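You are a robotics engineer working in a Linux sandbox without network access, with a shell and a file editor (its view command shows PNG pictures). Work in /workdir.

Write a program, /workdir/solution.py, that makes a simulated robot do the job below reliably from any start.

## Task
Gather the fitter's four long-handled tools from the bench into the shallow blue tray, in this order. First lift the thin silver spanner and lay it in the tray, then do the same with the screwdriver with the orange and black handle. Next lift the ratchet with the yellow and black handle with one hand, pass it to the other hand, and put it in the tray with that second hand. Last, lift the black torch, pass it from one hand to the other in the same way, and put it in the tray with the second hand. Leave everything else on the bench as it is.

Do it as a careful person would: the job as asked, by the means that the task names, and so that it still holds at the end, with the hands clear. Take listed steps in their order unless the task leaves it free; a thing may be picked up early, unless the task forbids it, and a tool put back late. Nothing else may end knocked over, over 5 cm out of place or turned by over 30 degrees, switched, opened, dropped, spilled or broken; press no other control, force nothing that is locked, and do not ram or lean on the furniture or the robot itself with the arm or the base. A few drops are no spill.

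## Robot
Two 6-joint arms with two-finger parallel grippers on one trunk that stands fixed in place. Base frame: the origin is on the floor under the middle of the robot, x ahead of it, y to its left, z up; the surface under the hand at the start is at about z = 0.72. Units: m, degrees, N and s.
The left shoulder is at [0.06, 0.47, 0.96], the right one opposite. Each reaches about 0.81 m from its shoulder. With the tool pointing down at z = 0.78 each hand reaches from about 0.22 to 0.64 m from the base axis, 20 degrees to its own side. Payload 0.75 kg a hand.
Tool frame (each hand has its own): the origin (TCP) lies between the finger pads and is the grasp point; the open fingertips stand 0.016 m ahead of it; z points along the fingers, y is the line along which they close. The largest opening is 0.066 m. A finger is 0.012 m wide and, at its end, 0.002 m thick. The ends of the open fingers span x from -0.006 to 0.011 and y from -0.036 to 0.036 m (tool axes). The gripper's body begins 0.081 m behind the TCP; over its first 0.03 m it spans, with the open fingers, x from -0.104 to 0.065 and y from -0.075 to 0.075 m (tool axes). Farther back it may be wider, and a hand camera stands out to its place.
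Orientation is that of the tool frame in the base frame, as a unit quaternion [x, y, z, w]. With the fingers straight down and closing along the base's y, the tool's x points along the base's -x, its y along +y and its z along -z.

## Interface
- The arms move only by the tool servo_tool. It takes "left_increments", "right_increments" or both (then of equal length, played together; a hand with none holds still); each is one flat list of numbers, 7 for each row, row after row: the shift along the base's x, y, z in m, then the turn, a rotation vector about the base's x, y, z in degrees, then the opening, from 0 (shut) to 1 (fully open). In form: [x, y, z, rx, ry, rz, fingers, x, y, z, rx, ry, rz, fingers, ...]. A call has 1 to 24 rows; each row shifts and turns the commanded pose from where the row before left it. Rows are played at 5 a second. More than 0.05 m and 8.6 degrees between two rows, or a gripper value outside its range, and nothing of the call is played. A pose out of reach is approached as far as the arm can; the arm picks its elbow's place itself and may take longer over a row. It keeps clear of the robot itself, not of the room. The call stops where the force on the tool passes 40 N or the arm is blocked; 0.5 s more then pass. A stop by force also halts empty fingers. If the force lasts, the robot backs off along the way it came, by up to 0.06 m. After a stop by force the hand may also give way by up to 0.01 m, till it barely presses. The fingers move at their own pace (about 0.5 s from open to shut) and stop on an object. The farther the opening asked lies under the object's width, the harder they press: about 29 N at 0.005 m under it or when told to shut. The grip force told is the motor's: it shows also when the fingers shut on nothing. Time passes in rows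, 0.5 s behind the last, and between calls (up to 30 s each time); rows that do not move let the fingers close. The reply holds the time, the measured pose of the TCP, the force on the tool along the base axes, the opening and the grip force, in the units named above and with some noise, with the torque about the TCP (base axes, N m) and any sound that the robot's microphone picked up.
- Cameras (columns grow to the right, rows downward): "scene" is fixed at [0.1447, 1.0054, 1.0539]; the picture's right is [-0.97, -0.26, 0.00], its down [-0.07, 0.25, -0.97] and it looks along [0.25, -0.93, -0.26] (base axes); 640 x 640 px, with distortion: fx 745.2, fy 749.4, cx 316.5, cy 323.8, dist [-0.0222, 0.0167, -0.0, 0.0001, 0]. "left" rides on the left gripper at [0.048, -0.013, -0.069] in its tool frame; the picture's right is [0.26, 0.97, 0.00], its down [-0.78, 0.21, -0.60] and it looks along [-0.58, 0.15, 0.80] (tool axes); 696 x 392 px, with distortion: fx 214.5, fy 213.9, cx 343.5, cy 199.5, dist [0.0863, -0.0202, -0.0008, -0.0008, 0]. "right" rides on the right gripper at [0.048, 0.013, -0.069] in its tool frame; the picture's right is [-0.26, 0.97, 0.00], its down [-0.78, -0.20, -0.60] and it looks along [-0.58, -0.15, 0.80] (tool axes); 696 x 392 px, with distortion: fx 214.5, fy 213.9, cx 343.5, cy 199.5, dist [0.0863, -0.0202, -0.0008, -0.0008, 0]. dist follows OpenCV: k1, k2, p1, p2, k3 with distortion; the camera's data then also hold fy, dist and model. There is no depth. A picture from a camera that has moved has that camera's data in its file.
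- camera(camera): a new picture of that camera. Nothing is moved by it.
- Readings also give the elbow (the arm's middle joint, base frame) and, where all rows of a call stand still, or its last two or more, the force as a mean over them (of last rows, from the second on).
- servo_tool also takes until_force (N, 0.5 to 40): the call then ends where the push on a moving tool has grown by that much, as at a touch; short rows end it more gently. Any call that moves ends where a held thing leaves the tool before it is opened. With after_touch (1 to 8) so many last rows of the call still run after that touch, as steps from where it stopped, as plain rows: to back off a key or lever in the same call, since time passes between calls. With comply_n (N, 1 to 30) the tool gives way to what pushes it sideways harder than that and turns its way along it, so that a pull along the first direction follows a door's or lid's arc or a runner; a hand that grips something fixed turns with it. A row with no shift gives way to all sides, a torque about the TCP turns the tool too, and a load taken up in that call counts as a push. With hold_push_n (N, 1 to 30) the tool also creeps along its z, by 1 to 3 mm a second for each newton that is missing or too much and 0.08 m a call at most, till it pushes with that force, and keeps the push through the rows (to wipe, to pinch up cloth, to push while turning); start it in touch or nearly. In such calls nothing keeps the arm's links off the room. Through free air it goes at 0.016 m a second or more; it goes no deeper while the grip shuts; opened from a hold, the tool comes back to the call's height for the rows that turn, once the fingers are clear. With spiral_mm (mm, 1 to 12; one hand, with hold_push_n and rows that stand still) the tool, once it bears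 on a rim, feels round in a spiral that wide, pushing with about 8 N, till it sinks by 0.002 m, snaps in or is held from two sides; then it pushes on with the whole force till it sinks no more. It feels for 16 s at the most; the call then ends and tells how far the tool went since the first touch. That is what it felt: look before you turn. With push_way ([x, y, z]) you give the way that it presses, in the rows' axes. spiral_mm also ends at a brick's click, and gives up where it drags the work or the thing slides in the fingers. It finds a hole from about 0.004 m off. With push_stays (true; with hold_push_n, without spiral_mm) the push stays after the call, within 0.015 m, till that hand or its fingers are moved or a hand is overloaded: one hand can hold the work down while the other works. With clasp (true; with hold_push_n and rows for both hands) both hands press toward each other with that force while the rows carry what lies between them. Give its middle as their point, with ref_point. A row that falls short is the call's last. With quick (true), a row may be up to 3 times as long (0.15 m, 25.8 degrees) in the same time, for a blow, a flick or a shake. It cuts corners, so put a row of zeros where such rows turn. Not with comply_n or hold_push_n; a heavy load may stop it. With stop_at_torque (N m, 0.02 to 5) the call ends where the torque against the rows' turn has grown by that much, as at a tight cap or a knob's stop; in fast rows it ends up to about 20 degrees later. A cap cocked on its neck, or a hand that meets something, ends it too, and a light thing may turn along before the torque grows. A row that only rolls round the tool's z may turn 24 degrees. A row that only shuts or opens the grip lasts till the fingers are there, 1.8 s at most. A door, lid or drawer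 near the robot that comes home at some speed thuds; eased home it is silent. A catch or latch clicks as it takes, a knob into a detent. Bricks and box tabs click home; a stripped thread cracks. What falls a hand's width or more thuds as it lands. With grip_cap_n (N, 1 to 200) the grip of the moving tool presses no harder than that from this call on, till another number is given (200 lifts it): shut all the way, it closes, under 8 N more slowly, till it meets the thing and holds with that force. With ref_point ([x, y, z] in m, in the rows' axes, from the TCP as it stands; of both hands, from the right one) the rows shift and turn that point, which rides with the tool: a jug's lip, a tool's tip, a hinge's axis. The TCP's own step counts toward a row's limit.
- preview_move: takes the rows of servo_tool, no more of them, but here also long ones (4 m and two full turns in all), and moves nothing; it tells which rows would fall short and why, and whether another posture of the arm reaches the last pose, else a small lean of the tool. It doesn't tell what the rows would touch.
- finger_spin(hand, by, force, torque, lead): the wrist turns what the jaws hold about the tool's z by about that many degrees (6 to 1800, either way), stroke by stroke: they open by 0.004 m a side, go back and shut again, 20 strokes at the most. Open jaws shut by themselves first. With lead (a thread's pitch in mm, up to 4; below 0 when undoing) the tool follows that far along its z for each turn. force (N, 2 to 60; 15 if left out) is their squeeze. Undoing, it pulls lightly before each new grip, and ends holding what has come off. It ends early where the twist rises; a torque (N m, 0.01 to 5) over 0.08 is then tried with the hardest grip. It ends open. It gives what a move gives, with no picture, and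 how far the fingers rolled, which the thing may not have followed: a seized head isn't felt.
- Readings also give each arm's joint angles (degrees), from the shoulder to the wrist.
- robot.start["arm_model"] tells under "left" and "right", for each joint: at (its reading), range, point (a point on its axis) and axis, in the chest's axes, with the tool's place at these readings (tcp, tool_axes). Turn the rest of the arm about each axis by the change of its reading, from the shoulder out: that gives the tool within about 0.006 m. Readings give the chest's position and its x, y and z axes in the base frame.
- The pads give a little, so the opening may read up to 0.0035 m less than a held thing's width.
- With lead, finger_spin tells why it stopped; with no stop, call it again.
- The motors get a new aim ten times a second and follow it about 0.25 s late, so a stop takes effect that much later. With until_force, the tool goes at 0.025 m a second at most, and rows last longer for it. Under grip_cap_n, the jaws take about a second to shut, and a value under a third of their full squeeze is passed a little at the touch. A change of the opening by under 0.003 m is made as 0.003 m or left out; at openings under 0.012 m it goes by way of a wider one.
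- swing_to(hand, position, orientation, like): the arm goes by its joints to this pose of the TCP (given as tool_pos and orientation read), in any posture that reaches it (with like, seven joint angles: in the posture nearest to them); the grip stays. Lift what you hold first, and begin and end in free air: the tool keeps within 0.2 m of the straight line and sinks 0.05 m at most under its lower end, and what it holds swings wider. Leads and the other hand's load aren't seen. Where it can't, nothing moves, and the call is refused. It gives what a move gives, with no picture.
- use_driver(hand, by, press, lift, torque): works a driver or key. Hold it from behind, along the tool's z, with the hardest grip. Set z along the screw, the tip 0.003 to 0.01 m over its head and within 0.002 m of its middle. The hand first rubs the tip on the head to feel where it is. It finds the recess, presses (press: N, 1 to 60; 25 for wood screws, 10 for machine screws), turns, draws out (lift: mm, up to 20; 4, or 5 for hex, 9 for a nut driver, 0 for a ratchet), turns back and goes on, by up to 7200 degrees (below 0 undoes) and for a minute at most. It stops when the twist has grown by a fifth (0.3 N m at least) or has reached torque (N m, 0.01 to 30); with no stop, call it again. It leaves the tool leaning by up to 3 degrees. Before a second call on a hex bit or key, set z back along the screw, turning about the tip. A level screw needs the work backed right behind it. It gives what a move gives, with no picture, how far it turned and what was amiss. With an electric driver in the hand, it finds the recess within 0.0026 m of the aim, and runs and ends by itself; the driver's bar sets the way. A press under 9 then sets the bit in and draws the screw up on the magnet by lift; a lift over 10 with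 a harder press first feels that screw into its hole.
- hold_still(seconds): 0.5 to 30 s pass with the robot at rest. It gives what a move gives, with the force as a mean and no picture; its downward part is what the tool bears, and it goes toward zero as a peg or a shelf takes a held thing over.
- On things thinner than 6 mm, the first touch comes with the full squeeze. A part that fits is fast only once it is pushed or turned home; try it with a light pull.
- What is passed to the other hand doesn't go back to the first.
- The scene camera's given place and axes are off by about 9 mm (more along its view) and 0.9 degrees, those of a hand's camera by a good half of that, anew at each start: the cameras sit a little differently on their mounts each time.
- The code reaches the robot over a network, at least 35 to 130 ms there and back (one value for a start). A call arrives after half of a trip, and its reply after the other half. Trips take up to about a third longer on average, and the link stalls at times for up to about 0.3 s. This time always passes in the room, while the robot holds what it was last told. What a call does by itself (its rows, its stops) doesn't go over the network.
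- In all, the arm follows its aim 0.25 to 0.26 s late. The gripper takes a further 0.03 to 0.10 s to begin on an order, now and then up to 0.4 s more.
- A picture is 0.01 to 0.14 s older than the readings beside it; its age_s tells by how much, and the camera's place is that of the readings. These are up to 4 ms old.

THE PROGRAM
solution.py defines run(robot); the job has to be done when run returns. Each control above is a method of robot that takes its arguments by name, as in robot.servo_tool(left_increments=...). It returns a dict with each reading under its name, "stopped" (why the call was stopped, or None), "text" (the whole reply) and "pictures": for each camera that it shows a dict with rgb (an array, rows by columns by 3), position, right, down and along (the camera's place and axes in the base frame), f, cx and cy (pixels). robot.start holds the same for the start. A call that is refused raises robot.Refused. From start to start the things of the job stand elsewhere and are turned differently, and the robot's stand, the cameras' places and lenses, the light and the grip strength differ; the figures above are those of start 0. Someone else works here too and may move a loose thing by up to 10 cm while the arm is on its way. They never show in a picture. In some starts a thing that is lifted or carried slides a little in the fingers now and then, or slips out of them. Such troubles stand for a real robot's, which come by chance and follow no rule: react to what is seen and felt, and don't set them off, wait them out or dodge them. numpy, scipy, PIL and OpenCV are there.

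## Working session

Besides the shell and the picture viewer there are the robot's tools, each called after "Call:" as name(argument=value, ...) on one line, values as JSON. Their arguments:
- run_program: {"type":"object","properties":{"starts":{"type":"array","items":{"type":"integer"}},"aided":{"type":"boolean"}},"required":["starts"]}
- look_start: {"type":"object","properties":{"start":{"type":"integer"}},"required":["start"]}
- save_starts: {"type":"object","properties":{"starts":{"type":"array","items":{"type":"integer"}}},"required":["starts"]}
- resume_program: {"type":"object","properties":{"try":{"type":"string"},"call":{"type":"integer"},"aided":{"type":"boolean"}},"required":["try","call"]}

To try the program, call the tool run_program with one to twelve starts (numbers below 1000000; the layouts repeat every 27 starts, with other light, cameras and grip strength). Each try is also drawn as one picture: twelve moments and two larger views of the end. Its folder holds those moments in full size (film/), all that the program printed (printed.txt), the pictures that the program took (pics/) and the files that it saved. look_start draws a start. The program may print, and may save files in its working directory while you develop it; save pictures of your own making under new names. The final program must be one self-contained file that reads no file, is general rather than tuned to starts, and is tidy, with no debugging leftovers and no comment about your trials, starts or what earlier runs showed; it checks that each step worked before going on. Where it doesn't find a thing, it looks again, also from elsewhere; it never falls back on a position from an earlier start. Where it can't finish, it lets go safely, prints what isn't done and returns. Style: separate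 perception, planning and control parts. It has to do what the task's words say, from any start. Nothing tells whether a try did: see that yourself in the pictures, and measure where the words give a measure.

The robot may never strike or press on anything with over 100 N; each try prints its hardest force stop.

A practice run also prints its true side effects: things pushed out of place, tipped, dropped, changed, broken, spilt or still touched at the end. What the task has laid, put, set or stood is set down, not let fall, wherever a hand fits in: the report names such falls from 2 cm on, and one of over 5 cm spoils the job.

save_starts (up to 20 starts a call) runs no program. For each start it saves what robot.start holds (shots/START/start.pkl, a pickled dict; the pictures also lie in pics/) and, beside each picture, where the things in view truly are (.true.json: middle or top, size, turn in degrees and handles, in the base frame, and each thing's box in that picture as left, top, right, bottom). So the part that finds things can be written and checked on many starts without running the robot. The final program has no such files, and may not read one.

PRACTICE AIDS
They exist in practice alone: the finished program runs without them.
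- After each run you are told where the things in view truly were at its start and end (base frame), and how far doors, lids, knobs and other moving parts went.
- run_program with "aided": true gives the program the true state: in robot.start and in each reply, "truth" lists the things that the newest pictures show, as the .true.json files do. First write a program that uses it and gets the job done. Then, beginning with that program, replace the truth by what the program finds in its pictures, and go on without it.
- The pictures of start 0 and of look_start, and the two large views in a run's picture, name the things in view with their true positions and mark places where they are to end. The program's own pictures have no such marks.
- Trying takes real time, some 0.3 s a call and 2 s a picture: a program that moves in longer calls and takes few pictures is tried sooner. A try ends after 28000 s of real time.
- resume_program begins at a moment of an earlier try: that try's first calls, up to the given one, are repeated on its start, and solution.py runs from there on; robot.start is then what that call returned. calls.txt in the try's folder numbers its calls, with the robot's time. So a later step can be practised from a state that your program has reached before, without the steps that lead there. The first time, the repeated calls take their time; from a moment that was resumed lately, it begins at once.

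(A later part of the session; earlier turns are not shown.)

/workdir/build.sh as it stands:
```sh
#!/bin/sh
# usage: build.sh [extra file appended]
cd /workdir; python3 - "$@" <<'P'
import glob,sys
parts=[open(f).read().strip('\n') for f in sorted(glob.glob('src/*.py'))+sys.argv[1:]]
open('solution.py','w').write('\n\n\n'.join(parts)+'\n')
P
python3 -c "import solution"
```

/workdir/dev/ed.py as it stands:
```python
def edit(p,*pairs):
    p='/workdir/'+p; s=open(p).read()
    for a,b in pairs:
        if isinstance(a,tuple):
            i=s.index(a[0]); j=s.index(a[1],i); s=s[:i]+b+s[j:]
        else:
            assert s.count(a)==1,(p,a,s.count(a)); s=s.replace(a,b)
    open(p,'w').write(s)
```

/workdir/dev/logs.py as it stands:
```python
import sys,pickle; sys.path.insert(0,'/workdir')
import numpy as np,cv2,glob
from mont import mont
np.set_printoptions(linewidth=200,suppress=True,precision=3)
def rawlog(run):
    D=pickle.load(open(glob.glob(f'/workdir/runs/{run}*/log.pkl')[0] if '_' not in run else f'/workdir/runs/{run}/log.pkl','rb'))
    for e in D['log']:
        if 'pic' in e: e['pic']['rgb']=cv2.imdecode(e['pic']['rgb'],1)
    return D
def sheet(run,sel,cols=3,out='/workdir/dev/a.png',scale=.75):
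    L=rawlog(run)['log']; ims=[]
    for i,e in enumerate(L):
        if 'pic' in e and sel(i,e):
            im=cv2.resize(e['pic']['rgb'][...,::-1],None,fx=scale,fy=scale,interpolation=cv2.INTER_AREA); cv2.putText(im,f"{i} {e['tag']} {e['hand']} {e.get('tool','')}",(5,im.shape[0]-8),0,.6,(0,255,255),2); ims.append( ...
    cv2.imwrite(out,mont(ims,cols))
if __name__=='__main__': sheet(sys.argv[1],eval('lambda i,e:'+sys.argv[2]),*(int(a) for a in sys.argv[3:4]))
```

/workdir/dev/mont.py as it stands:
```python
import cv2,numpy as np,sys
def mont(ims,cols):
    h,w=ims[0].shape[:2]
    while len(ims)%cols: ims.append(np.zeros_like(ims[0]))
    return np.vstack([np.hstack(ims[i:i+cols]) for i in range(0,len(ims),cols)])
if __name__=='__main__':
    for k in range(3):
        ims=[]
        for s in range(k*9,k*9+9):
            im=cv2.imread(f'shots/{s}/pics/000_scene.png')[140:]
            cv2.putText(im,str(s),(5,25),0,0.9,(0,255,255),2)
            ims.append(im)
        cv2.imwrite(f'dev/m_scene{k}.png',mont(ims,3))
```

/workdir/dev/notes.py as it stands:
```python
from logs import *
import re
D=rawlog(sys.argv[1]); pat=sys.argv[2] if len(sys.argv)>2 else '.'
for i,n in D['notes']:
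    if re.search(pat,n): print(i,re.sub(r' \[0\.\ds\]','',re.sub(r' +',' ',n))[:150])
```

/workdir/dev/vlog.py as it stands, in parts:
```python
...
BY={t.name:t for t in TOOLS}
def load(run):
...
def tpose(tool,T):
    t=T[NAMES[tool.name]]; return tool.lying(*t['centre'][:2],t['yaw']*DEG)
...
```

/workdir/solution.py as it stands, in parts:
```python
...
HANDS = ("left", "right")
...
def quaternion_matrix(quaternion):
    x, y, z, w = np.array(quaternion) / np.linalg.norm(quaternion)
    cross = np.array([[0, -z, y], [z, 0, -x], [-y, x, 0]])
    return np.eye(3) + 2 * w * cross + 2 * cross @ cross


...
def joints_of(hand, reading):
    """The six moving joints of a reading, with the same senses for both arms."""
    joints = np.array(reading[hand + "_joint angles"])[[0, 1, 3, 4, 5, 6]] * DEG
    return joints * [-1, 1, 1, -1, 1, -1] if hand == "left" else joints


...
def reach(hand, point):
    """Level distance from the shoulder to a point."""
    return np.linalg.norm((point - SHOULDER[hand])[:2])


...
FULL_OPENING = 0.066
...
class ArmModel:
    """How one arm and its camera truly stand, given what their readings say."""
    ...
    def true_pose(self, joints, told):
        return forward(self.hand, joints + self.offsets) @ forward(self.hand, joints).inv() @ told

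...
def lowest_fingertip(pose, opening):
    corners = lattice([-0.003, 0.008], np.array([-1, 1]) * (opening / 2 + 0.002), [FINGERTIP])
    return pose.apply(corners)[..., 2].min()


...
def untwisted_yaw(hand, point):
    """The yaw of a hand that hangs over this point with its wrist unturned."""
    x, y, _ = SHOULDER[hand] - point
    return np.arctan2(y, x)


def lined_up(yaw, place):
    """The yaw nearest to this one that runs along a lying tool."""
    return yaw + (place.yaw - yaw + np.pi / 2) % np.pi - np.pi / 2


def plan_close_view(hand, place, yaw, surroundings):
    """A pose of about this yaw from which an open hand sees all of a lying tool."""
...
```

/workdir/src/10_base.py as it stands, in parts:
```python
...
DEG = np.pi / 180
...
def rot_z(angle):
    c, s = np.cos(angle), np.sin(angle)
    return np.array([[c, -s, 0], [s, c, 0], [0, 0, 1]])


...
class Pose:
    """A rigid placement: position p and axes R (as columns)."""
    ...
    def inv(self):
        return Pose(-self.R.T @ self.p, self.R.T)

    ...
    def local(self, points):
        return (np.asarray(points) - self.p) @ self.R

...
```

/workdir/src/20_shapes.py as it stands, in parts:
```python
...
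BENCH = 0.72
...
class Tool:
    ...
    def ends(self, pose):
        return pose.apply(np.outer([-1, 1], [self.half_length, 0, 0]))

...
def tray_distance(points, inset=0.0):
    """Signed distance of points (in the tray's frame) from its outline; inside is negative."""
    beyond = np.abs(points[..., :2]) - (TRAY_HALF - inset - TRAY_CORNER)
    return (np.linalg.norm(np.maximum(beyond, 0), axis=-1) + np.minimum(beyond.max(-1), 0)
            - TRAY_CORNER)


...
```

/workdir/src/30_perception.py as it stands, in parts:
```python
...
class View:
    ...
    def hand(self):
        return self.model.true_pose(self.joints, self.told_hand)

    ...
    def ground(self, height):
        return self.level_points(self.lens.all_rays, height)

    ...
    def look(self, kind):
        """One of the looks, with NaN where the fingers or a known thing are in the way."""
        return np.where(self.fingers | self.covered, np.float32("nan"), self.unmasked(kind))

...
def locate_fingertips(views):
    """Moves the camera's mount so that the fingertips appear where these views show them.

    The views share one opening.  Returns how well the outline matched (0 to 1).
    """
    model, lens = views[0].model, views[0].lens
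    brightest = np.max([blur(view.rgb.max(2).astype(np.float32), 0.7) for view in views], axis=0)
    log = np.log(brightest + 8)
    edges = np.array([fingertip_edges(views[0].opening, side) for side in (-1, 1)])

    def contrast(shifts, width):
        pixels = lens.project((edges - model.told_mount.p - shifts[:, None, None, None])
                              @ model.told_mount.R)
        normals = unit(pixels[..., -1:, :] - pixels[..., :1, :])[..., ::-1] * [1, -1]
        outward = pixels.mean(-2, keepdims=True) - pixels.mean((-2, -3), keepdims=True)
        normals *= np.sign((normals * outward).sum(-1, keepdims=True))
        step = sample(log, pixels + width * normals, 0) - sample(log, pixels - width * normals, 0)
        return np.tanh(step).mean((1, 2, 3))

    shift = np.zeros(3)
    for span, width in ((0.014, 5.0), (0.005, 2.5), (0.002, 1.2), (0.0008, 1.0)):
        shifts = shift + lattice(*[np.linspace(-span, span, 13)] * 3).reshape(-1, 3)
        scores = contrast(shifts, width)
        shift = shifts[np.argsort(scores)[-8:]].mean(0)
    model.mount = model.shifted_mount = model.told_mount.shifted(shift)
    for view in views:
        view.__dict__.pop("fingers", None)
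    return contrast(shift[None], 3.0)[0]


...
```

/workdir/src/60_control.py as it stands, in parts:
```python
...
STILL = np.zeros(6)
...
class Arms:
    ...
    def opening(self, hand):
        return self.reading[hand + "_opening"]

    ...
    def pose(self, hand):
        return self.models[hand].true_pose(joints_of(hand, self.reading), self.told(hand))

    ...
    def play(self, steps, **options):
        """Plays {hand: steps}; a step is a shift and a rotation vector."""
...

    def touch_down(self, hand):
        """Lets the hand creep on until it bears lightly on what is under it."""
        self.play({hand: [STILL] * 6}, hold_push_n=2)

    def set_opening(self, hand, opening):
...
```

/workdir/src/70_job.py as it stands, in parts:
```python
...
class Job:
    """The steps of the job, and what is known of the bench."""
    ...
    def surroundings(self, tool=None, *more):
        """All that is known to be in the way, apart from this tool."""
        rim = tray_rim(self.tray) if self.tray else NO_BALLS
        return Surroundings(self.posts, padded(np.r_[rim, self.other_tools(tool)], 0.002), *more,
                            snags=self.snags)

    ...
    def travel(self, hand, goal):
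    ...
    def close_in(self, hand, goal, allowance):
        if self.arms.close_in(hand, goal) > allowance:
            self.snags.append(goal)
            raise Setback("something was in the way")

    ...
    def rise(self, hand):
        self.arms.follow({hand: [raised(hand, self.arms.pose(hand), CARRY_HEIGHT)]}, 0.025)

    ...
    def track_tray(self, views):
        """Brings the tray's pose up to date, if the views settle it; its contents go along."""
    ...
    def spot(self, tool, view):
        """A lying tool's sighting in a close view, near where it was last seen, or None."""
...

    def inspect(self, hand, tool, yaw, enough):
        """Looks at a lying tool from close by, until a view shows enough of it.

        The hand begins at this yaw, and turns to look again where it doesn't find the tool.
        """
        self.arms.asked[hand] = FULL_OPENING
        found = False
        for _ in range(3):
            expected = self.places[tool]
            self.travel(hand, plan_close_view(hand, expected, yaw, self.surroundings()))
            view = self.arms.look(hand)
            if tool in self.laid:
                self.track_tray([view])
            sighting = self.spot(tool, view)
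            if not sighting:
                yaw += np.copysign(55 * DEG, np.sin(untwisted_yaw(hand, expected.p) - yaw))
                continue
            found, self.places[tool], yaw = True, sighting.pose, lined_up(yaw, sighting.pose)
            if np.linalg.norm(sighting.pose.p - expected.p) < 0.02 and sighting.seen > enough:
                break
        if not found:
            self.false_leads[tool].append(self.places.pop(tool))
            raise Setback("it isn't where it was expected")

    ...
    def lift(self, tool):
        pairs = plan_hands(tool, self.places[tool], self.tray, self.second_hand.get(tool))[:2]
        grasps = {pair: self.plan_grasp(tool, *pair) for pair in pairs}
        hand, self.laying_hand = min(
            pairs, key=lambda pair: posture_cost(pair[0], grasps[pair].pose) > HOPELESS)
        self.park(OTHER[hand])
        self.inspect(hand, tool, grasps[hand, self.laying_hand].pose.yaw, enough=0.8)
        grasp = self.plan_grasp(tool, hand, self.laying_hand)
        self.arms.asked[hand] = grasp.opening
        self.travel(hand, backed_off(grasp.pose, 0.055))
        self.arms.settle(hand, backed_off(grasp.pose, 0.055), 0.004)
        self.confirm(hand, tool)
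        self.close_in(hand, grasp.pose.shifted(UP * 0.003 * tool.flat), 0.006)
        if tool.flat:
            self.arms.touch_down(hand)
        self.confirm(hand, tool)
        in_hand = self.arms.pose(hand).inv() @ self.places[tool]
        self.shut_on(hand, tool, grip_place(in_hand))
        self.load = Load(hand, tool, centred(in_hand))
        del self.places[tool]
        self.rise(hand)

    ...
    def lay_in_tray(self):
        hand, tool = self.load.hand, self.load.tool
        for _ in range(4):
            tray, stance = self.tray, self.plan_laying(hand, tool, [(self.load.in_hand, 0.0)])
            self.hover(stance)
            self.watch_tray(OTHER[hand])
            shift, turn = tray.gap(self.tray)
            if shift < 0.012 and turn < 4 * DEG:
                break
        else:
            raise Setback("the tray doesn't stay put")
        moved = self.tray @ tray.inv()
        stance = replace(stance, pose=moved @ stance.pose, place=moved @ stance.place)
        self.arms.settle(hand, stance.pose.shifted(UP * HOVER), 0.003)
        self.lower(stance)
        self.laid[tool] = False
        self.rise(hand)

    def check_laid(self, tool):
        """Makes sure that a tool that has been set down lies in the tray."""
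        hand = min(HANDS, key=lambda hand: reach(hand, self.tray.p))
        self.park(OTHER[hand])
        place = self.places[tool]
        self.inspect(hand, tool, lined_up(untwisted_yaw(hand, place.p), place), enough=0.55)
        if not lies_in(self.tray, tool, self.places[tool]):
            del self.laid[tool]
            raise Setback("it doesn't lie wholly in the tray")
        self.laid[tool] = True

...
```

View /workdir/dev/b.png

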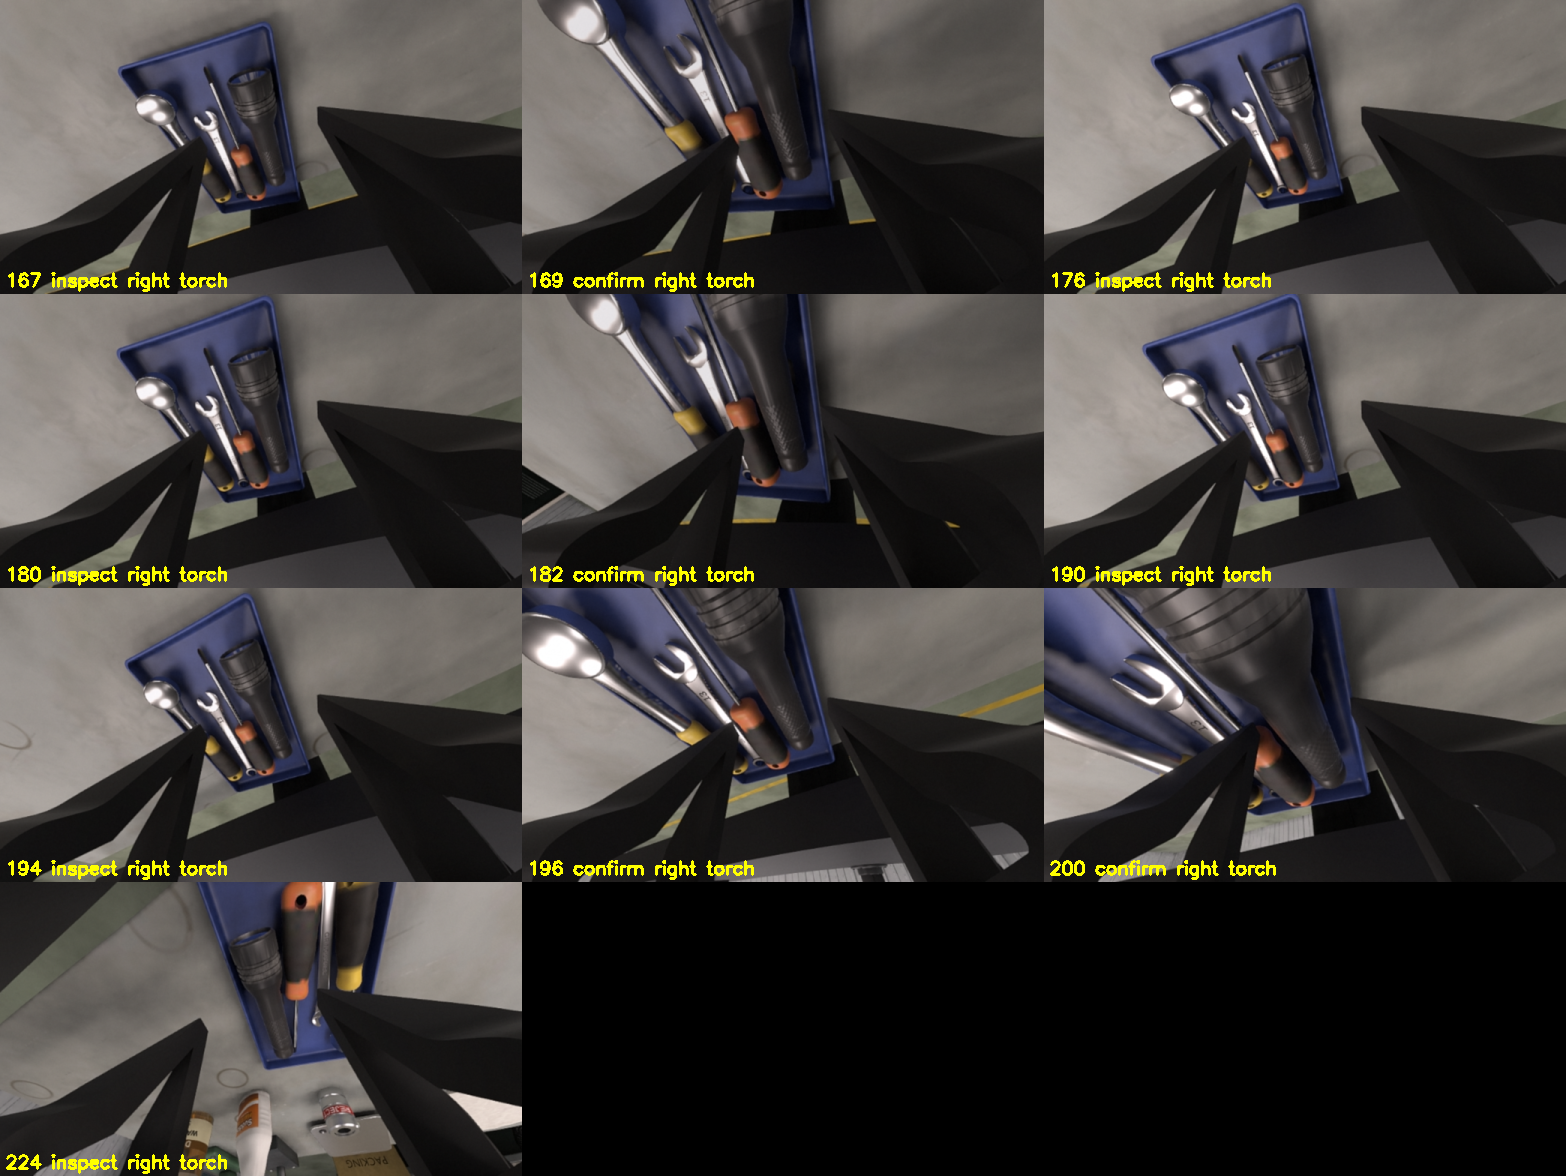

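View /workdir/dev/a.png

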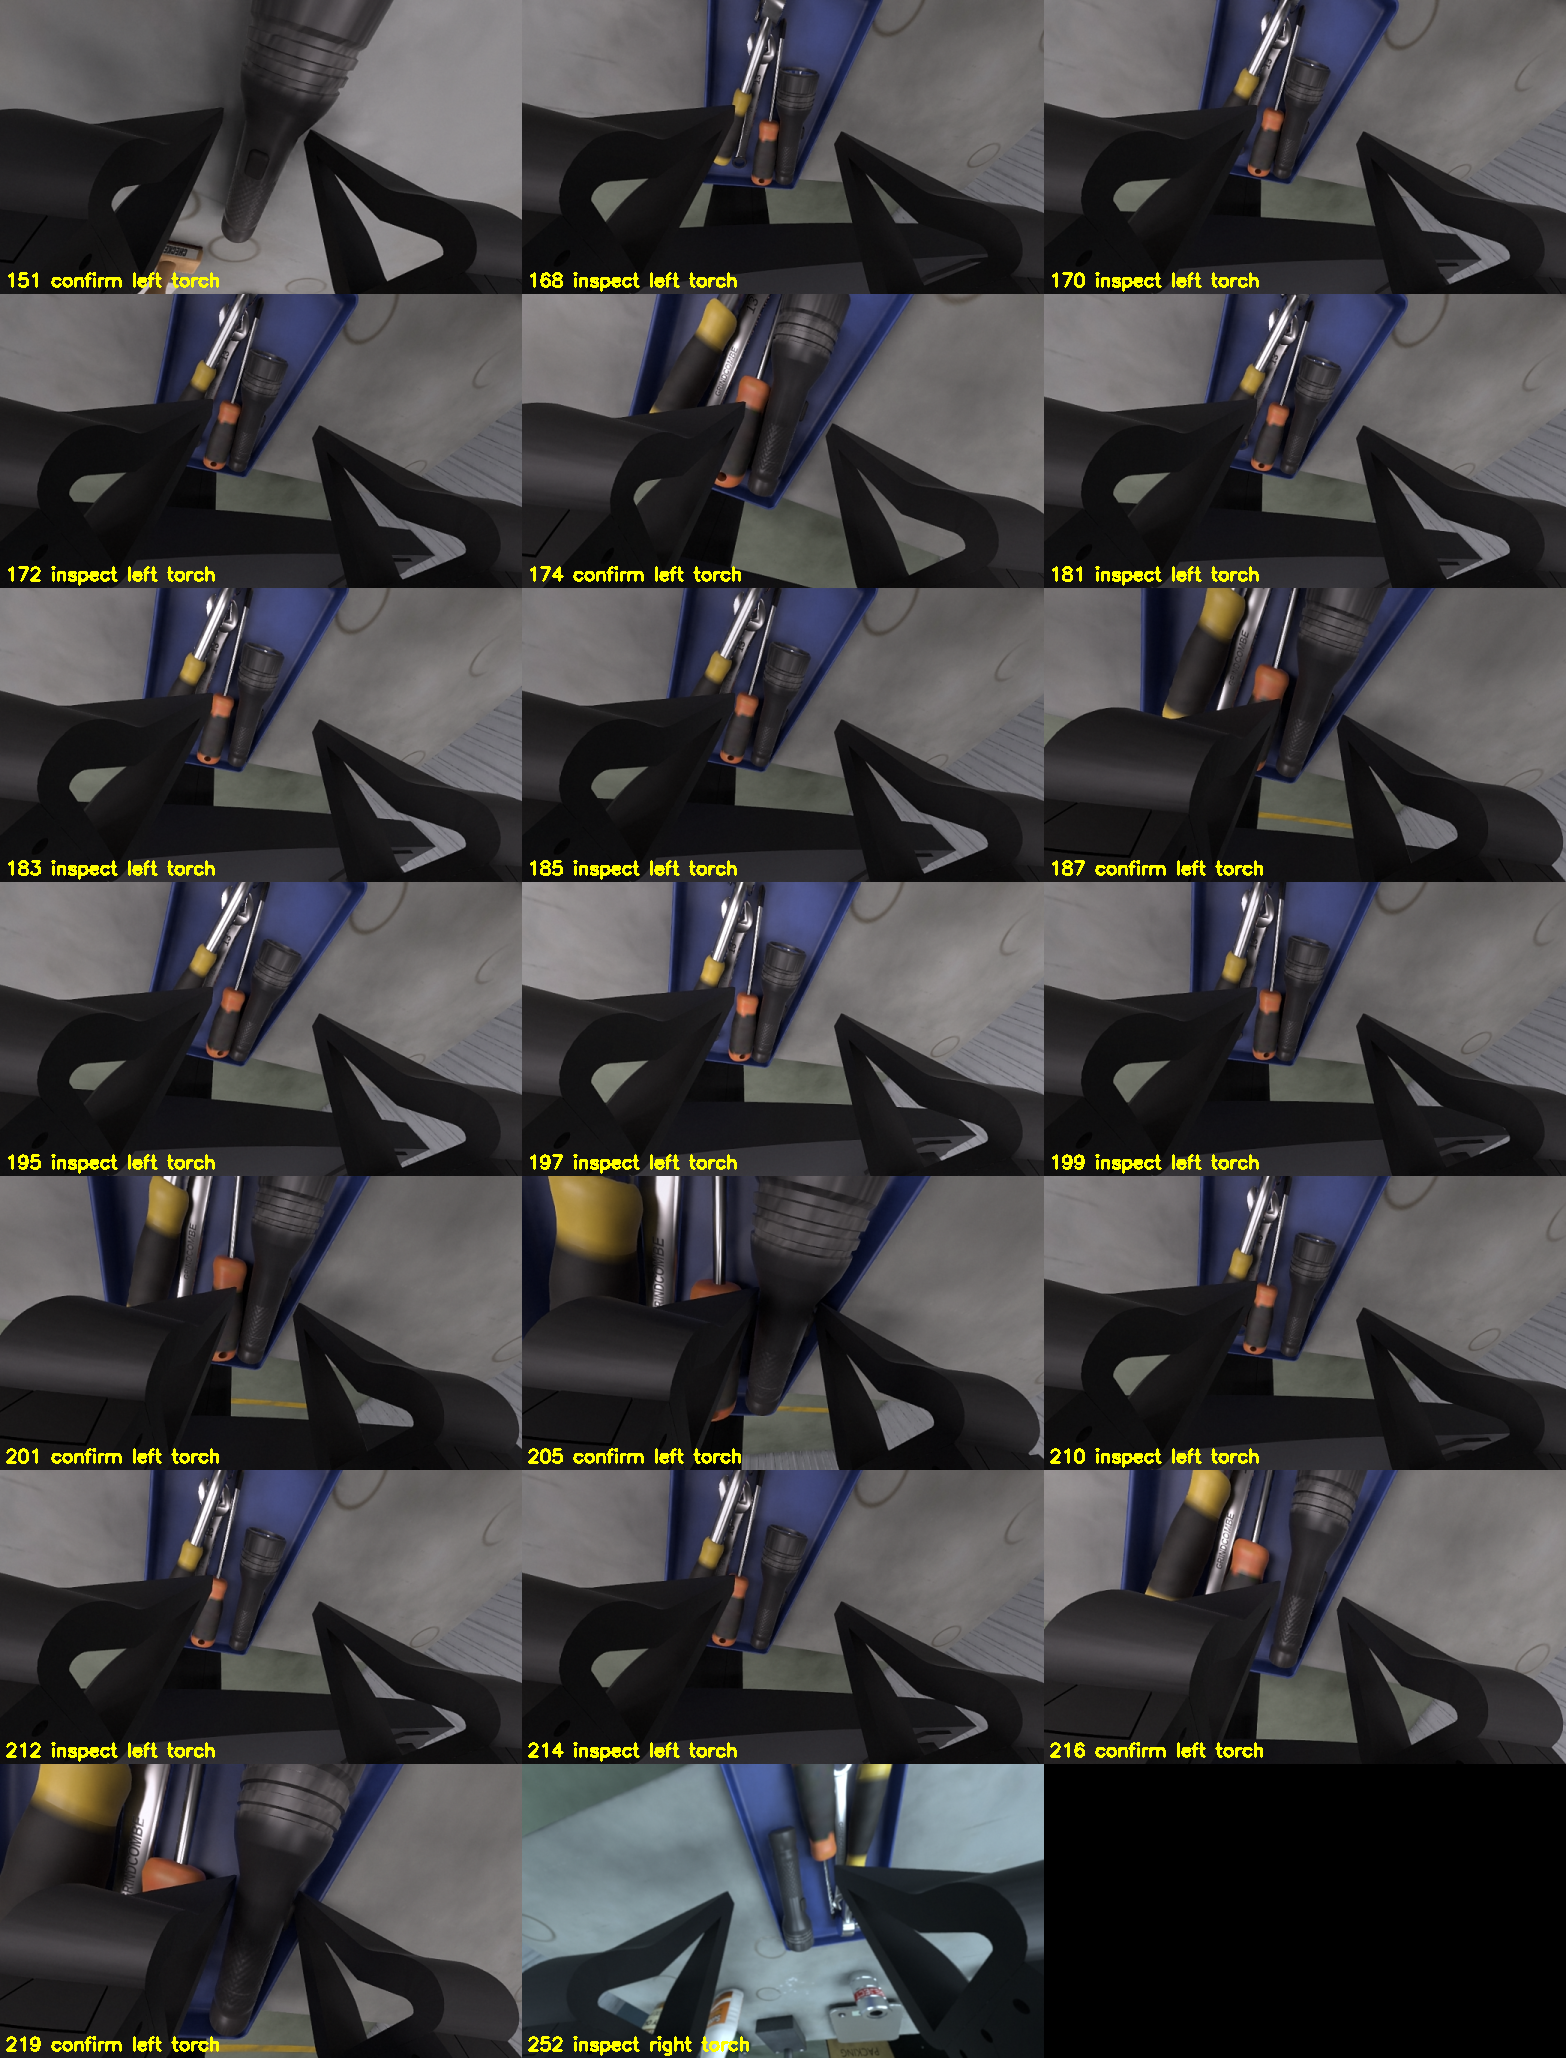

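```bash
cd /workdir && ./build.sh && cd dev && cat > trefresh.py <<'P'
from vlog import *
for run in sys.argv[1:]:
    D,M,E,tray=load(run); out=[]
    class R: start=D['start']
    j=Job(R); j.arms.models=M
    for e in E:
        if e['tag']!='inspect' or not e['laid']: continue
        j.tray=Pose(*e['tray']); j.places={BY[n]:Pose(*p) for n,p in e['places'].items()}; j.laid={BY[n]:True for n in e['laid']}; tool=BY[e['tool']]
        if tray_distance(j.tray.local(j.places[tool].p))>.04: continue
        v=e['view']; j.track_tray([v]); s=j.spot(tool,v)
        if not s: out.append(f"[{e['k']} {tool.name} lost]"); continue
        j.places[tool]=s.pose
        T=[x for n,x in e['T'].items() if 'tray' in n][0]; tr=Pose([*T['centre'][:2],BENCH],rot_z(T['yaw']*DEG))
        if tr.R[:,0]@j.tray.R[:,0]<0: tr=tr@Pose(R=rot_z(np.pi))
        for o in list(j.laid):
            if o is tool or o not in j.places: continue
            true=j.tray@tr.inv()@tpose(o,e['T']); s=j.spot(o,v); old=j.places[o]
            def bad(p): return np.linalg.norm((o.ends(p)-o.ends(true))[:,:2]@true.R[:2,1],axis=0) if p.R[:,0]@true.R[:,0]>0 else np.linalg.norm((o.ends(p)[::-1]-o.ends(true))[:,:2]@true.R[:2,1])
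            out.append(f"{o.name[:2]}{bad(old)*700:.0f}>"+(f"{bad(s.pose)*700:.0f}" if s else '-'))
            if s: j.places[o]=s.pose
    print(run,' '.join(out),flush=True)
P
time python3 trefresh.py 020_start{55,61,63,65,66,67} 019_start{42,52,54,57,58,64}
```

```text
020_start55 sp3>6 sp34>- sp27>- sc5>1 sp25>- sc7>4 ra4>- sp25>4 ra4>3 to1>2 sp25>6 sc0>5 to1>-
020_start61 sp1>1 sp3>4 sc1>2 sp3>5 sc1>3 ra3>15 sp3>6 sc2>5 ra1>- sp3>6 sc2>5 ra1>- sp3>6 sc2>6 ra1>4 sp3>8 sc2>5 ra3>- sp3>8 sc2>6 ra3>- sp3>9 sc2>5 ra3>4 sp4>2 sc17>1 ra4>- sp4>2 ra4>5 to4>6 sp4>5 sc0>2 to4>-
020_start63 sp3>3 sp3>9 sc30>8 sp3>5 sc30>8 sp3>5 sc31>9 sp3>5 sc37>- sp3>- sc37>- ra5>5 [234 screwdriver lost] [236 screwdriver lost] [238 screwdriver lost]
020_start65 sp1>1 sp1>2 sc2>3 sp1>- sc2>2 ra1>- sp1>1 ra1>- to2>2 sp1>4 sc2>2 to2>-
020_start66 sp1>4 sp3>4 sc8>3 sp3>5 sc4>1 ra5>10 sp3>3 ra5>6 to0>4 sp3>4 sc2>2 to0>-
020_start67 sp1>1 sp1>- sc0>1 sp1>3 sc9>3 ra9>9 sp1>- sc9>- ra9>10 sp1>- sc9>- ra9>9 sp2>- sc9>1 ra9>9 sp2>- sc9>1 ra9>9 sp2>- sc9>2 ra9>9 sp1>- sc11>1 ra9>9 sp1>- sc11>2 ra9>9 sp1>- sc11>2 ra9>8 sp1>17 sc11>2 ra9>9 sp1>17 sc11>4 ra9>8 sp1>17 sc11>4 ra9>9 sp1>- sc11>2 ra9>- sp1>- ra9>4 to5>4 sp1>- sc1>2 to5>5
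019_start42 sp1>2 sp3>1 sc2>3 sp4>5 sc5>4 ra6>- sp4>3 ra6>2 to2>1 sp4>3 sc1>1 to2>2
019_start52 sp2>1 sp2>4 sc5>2 sp2>9 sc5>3 ra2>- sp2>1 ra2>2 to2>- sp2>- sc2>1 to2>-
019_start54 sp5>1 sp4>3 sc2>2 sp4>- sc2>2 ra3>- sp4>3 ra3>2 to2>4 sp4>2 sc2>2 to2>4
019_start57 sp3>2 sp3>1 sc2>3 sp2>2 sc2>3 ra4>3 sp2>- ra4>- to1>2 sp2>4 sc2>5 to1>1
019_start58 sp7>5 sp7>7 sc2>2 sp8>- sc2>3 ra1>- sp8>4 ra1>1 to0>1 sp8>5 sc1>1 to0>2
019_start64 sp2>1 sp1>3 sc1>2 sp1>- sc1>1 ra2>- sp1>4 ra2>- to2>1 sp1>7 sc0>2 to2>1
real	2m19.201s
user	2m19.009s
sys	0m0.432s
```

```bash
cd /workdir/dev && python3 notes.py 020_start65 | sed -n '/==== spanner/,/injected/p' | grep -v "plan_lay" | cut -c1-110; python3 logs.py 020_start65 'e["tag"] in("inspect","confirm") and i<75' 3; python3 - <<'P'
from vlog import *
D,M,E,tray=load('020_start65')
for e in E:
    if 40<e['k']<75: print(e['k'],e['tag'],np.round(e['T']['spanner']['centre'],4),e['T']['spanner']['yaw'],e['view'].hand.p)
for k,e in enumerate(D['log']):
    if 44<k<70 and e['tag']=='call': r=e['reading']; print(k,e['where'][-2:],r['right_tool_pos'],r['right_force'],r['right_opening'],r['stopped'])
P
```

```text
44 ==== spanner
44 plan_grasp spanner right>right cost 0.1 open 0.038 tilt 0
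44 plan_grasp spanner left>left cost 17678.1 open 0.038 tilt 24
46 search_tool spanner 1 0.47/1.00 at [ 0.348 -0.313 0.724] -8
46 plan_grasp spanner right>right cost 0.0 open 0.038 tilt 0
48 still_there spanner True 0.36/0.80 at [ 0.347 -0.314 0.724] -8
52 close_in right short 0.5 off [-0. 2. -1.]
54 still_there spanner True 0.43/0.77 at [ 0.348 -0.314 0.724] -8
55 set_opening right 0.000 -> 0.0
55 >>>> The spanner: the fingers didn't get hold of it.
56 >>>> fault ('spanner', 'carry')
57 set_opening right 0.014 -> 0.0141
59 plan_grasp spanner right>right cost 0.0 open 0.038 tilt 0
59 plan_grasp spanner left>left cost 18563.2 open 0.038 tilt 24
61 search_tool spanner 1 0.48/1.00 at [ 0.344 -0.311 0.724] -12
61 plan_grasp spanner right>right cost 0.0 open 0.038 tilt 0
63 still_there spanner True 0.44/0.81 at [ 0.343 -0.312 0.724] -12
67 close_in right short -0.5 off [0. 0. 0.]
69 still_there spanner True 0.44/0.74 at [ 0.343 -0.309 0.724] -12
70 set_opening right 0.000 -> 0.0128
73 set_opening right 0.021 -> 0.0208
74 set_opening right 0.000 -> 0.0
74 >>>> The spanner: injected drop.
42 tray_views [ 0.345 -0.309  0.724] -10.0 [ 0.415 -0.05   1.011]
45 inspect [ 0.345 -0.309  0.724] -10.0 [ 0.286 -0.303  0.839]
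47 confirm [ 0.345 -0.309  0.724] -10.0 [ 0.351 -0.313  0.792]
53 confirm [ 0.345 -0.309  0.724] -10.0 [ 0.353 -0.311  0.74 ]
60 inspect [ 0.346 -0.306  0.724] -11.0 [ 0.288 -0.306  0.839]
62 confirm [ 0.346 -0.306  0.724] -11.0 [ 0.345 -0.312  0.791]
68 confirm [ 0.346 -0.306  0.724] -11.0 [ 0.345 -0.312  0.734]
46 ['travel', 'follow'] [0.3511, -0.31, 0.7943] [-10.2, -3.6, 4.6] 0.0381 None
48 ['close_in', 'follow'] [0.3535, -0.3106, 0.7584] [-0.2, 0.7, 5.8] 0.0381 None
49 ['close_in', 'close_in'] [0.3513, -0.3124, 0.7395] [-2.4, -1.1, 5.7] 0.0381 None
50 ['close_in', 'close_in'] [0.3517, -0.3118, 0.7393] [5.5, 3.4, -4.7] 0.0381 None
51 ['close_in', 'close_in'] [0.3524, -0.3097, 0.7419] [6.9, 2.2, -8.9] 0.0381 None
52 ['lift', 'touch_down'] [0.3539, -0.3088, 0.7421] [1.3, 0.1, -1.3] 0.0381 None
54 ['shut_on', 'set_opening'] [0.3543, -0.3083, 0.7433] [-1.7, -2.1, 1.4] 0.0 None
55 ['rise', 'follow'] [0.3544, -0.3082, 0.7433] [-1.0, -1.5, 0.1] 0.0 None
56 ['recover', 'set_opening'] [0.3545, -0.3082, 0.7433] [-0.5, -0.7, 1.2] 0.0141 None
57 ['withdraw', 'follow'] [0.3507, -0.3092, 0.7953] [-2.4, -1.0, -9.7] 0.0141 None
58 ['rise', 'follow'] [0.3502, -0.3088, 0.8476] [-0.4, -1.1, -8.9] 0.0141 None
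59 ['travel', 'follow'] [0.2869, -0.3025, 0.8408] [10.4, 5.9, -3.4] 0.0659 None
61 ['travel', 'follow'] [0.3447, -0.3088, 0.7928] [-9.6, -4.7, 5.3] 0.0381 None
63 ['close_in', 'follow'] [0.3478, -0.3092, 0.7559] [-8.3, -3.8, 6.2] 0.0381 None
64 ['close_in', 'close_in'] [0.3491, -0.3087, 0.743] [-5.3, -3.2, 5.9] 0.0381 None
65 ['close_in', 'close_in'] [0.3501, -0.3082, 0.7417] [-0.9, -0.4, 5.1] 0.0381 None
66 ['close_in', 'close_in'] [0.3476, -0.3089, 0.7409] [3.0, 1.7, 1.6] 0.0381 None
67 ['lift', 'touch_down'] [0.3458, -0.3097, 0.737] [-2.5, 0.6, 9.1] 0.0378 None
69 ['shut_on', 'set_opening'] [0.3457, -0.3086, 0.7369] [-7.7, -3.2, 8.1] 0.0128 None
```

View /workdir/dev/a.png

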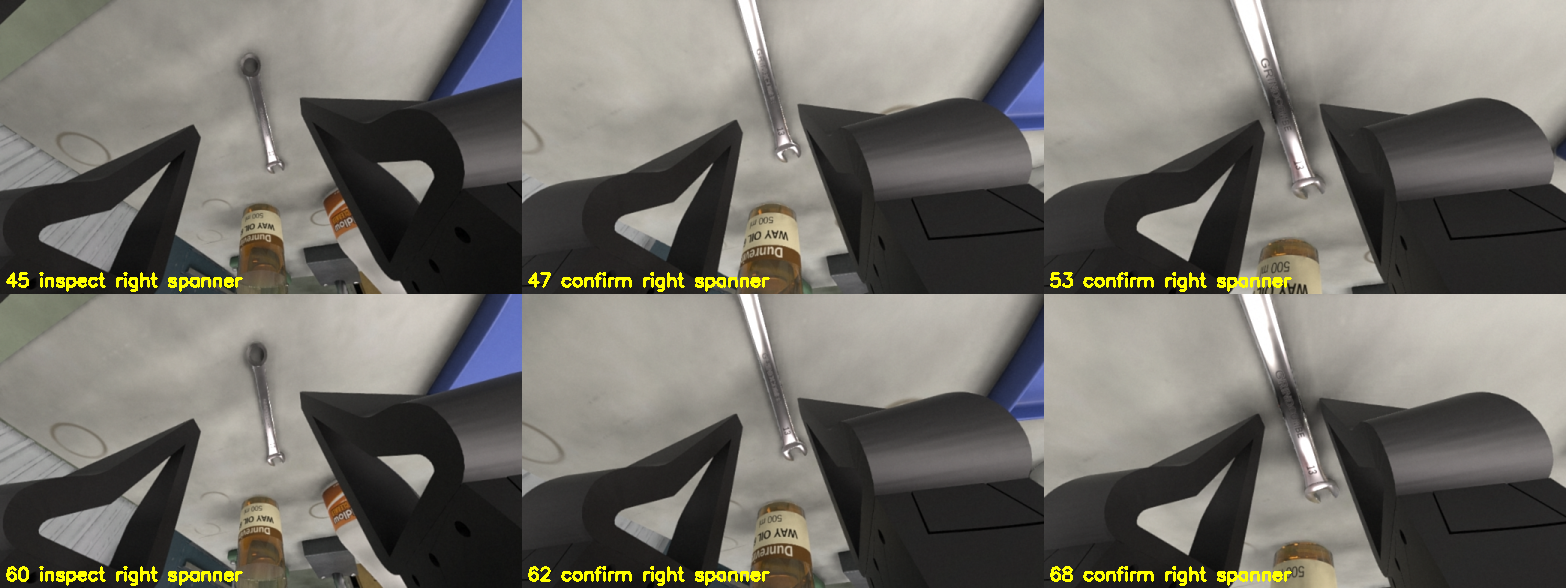

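```bash
cd /workdir/dev && python3 - <<'P'
import pickle,glob,sys; sys.path.insert(0,'/workdir')
from solution import *
out=[]
for f in sorted(glob.glob('/workdir/runs/01[5-9]*/log.pkl')+glob.glob('/workdir/runs/02*/log.pkl')):
    D=pickle.load(open(f,'rb')); m=ArmModel('right',D['start']); m.offsets=D['models']['right'][0]; L=D['log']
    def z(r): 
        P=m.true_pose(joints_of('right',r),Pose(r['right_tool_pos'],quaternion_matrix(r['right_orientation']))); return (lowest_fingertip(P,r['right_opening'])-BENCH)*1000
    for k,e in enumerate(L):
        if e['tag']=='call' and e['where'][-1]=='touch_down':
            n=[x for x in L[k+1:k+4] if x['tag']=='call'][0]
            out.append(f"{f.split('/')[3][9:]}: {z(L[k-1]['reading']):.1f}>{z(e['reading']):.1f} F{e['reading']['right_force'][2]:.0f} o{n['reading']['right_opening']*1000:.0f}")
print(' | '.join(out))
P
```

```text
37: 2.4>-0.5 F7 o38 | 37: 3.3>1.0 F8 o13 | 38: 2.5>-0.4 F13 o12 | 56: 1.6>2.0 F-1 o13 | 59: 2.7>-0.0 F11 o13 | 60: 2.8>2.7 F-4 o13 | 78: 3.3>-0.1 F10 o12 | 12: 2.5>0.5 F9 o13 | 12: 2.2>0.0 F9 o13 | 13: 2.7>-0.8 F15 o13 | 15: 2.2>0.3 F9 o13 | 16: 2.0>1.2 F4 o12 | 17: 1.6>2.0 F7 o13 | 9: 2.1>-0.9 F5 o13 | 19: 2.7>-0.5 F13 o13 | 20: 1.0>-0.0 F8 o13 | 21: 2.8>-0.9 F10 o13 | 22: 3.7>-0.2 F7 o13 | 22: 2.1>-2.5 F7 o13 | 23: 2.6>-1.5 F8 o13 | 25: 2.2>0.4 F11 o13 | 105: 2.8>-0.7 F12 o12 | 47: 2.9>1.4 F12 o12 | 49: 2.3>-1.2 F6 o13 | 62: 1.2>1.6 F-2 o13 | 42: 3.6>0.1 F10 o13 | 52: 2.8>0.4 F14 o12 | 54: 2.8>1.4 F8 o13 | 57: 3.0>0.6 F6 o12 | 58: 4.1>-0.8 F10 o13 | 64: 2.2>0.7 F7 o13 | 55: 2.7>0.7 F10 o13 | 61: 2.5>-0.6 F12 o13 | 63: 1.3>1.1 F4 o13 | 63: 3.2>-1.4 F10 o12 | 65: 3.4>3.4 F-1 o0 | 65: 2.4>-1.4 F9 o13 | 65: 261.2>261.2 F-1 o66 | 66: 3.4>-0.5 F16 o13 | 67: 2.6>-0.6 F16 o13
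```

```bash
cd /workdir/dev && python3 - <<'P'
from ed import edit
edit('src/60_control.py',
('''    def touch_down(self, hand):
        """Lets the hand creep on until it bears lightly on what is under it."""
        self.play({hand: [STILL] * 6}, hold_push_n=2)
''','''    def touch_down(self, hand, target):
        """From just above a pose, lets the hand creep on until it bears lightly on the ground."""
        self.play({hand: [STILL] * 6}, hold_push_n=2)
        if self.pose(hand).p[2] > target.p[2] + 0.0015:
            self.close_in(hand, target)
'''))
edit('src/70_job.py',
('self.arms.touch_down(hand)','self.arms.touch_down(hand, grasp.pose)'),
(('''    def inspect(self, hand, tool, yaw, enough):''','''        if not found:'''),'''    def track_contents(self, view):
        """Brings the places of the round tools in the tray up to date; they may have rolled."""
        for tool in self.laid:
            if tool in self.places and not tool.flat and (sighting := self.spot(tool, view)):
                self.places[tool] = sighting.pose

    def inspect(self, hand, tool, yaw, enough):
        """Looks at a lying tool from close by, until a view shows enough of it.

        The hand begins at this yaw, and turns to look again where it doesn't find the tool.
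        """
        self.arms.asked[hand] = FULL_OPENING
        found = False
        for _ in range(3):
            expected = self.places[tool]
            self.travel(hand, plan_close_view(hand, expected, yaw, self.surroundings()))
            view = self.arms.look(hand)
            at_tray = tray_distance(self.tray.local(expected.p)) < 0.04
            if at_tray:
                self.track_tray([view])
            sighting = self.spot(tool, view)
            if not sighting:
                yaw += np.copysign(55 * DEG, np.sin(untwisted_yaw(hand, expected.p) - yaw))
                continue
            found, self.places[tool], yaw = True, sighting.pose, lined_up(yaw, sighting.pose)
            if at_tray and tool not in self.laid:
                self.track_contents(view)
            if np.linalg.norm(sighting.pose.p - expected.p) < 0.02 and sighting.seen > enough:
                break
'''),
('''        self.laid[tool] = False
        self.rise(hand)
''','''        self.laid[tool] = False
        self.rise(hand)
'''),
('''        hand = min(HANDS, key=lambda hand: reach(hand, self.tray.p))
''','''        self.laid[tool] = False
        hand = min(HANDS, key=lambda hand: reach(hand, self.tray.p))
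'''))
edit('src/30_perception.py',
('''    """Moves the camera's mount so that the fingertips appear where these views show them.

    The views share one opening.  Returns how well the outline matched (0 to 1).
    """
''','''    """Moves the camera's mount so that the fingertips appear where these views show them.

    The views share one opening.
    """
'''),
('''    return contrast(shift[None], 3.0)[0]
''',''))
P
sed -i "/_wrap(None,'locate_fingertips'/d" spy.py; cd .. && ./build.sh && python3 - <<'P'
import ast,re
src=open('/workdir/solution.py').read(); t=ast.parse(src)
names=set()
for n in ast.walk(t):
    if isinstance(n,(ast.FunctionDef,ast.ClassDef)): names.add(n.name)
    if isinstance(n,ast.Name) and isinstance(n.ctx,ast.Store): names.add(n.id)
    if isinstance(n,ast.Attribute) and isinstance(n.ctx,ast.Store): names.add(n.attr)
    if isinstance(n,ast.alias): names.add(n.name)
print([n for n in names if len(re.findall(r'\b'+n+r'\b',src))<2])
for f in ast.walk(t):
    if isinstance(f,ast.FunctionDef):
        st={n.id for n in ast.walk(f) if isinstance(n,ast.Name) and isinstance(n.ctx,ast.Store)}|{a.arg for a in f.args.args}
        ld={n.id for n in ast.walk(f) if isinstance(n,ast.Name) and isinstance(n.ctx,ast.Load)}
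        if st-ld-{'_','self'}: print(f.name,st-ld-{'_','self'})
print(max(map(len,src.split('\n'))))
P
```

```text
['__matmul__', 'numpy']
100
```

```bash
cd /workdir; ls /tmp/ticket*; ./build.sh dev/spy.py dev/inject.py
```

```text
/tmp/ticket0
/tmp/ticket1
/tmp/ticket2
/tmp/ticket3
/tmp/ticket4
/tmp/ticket5
```

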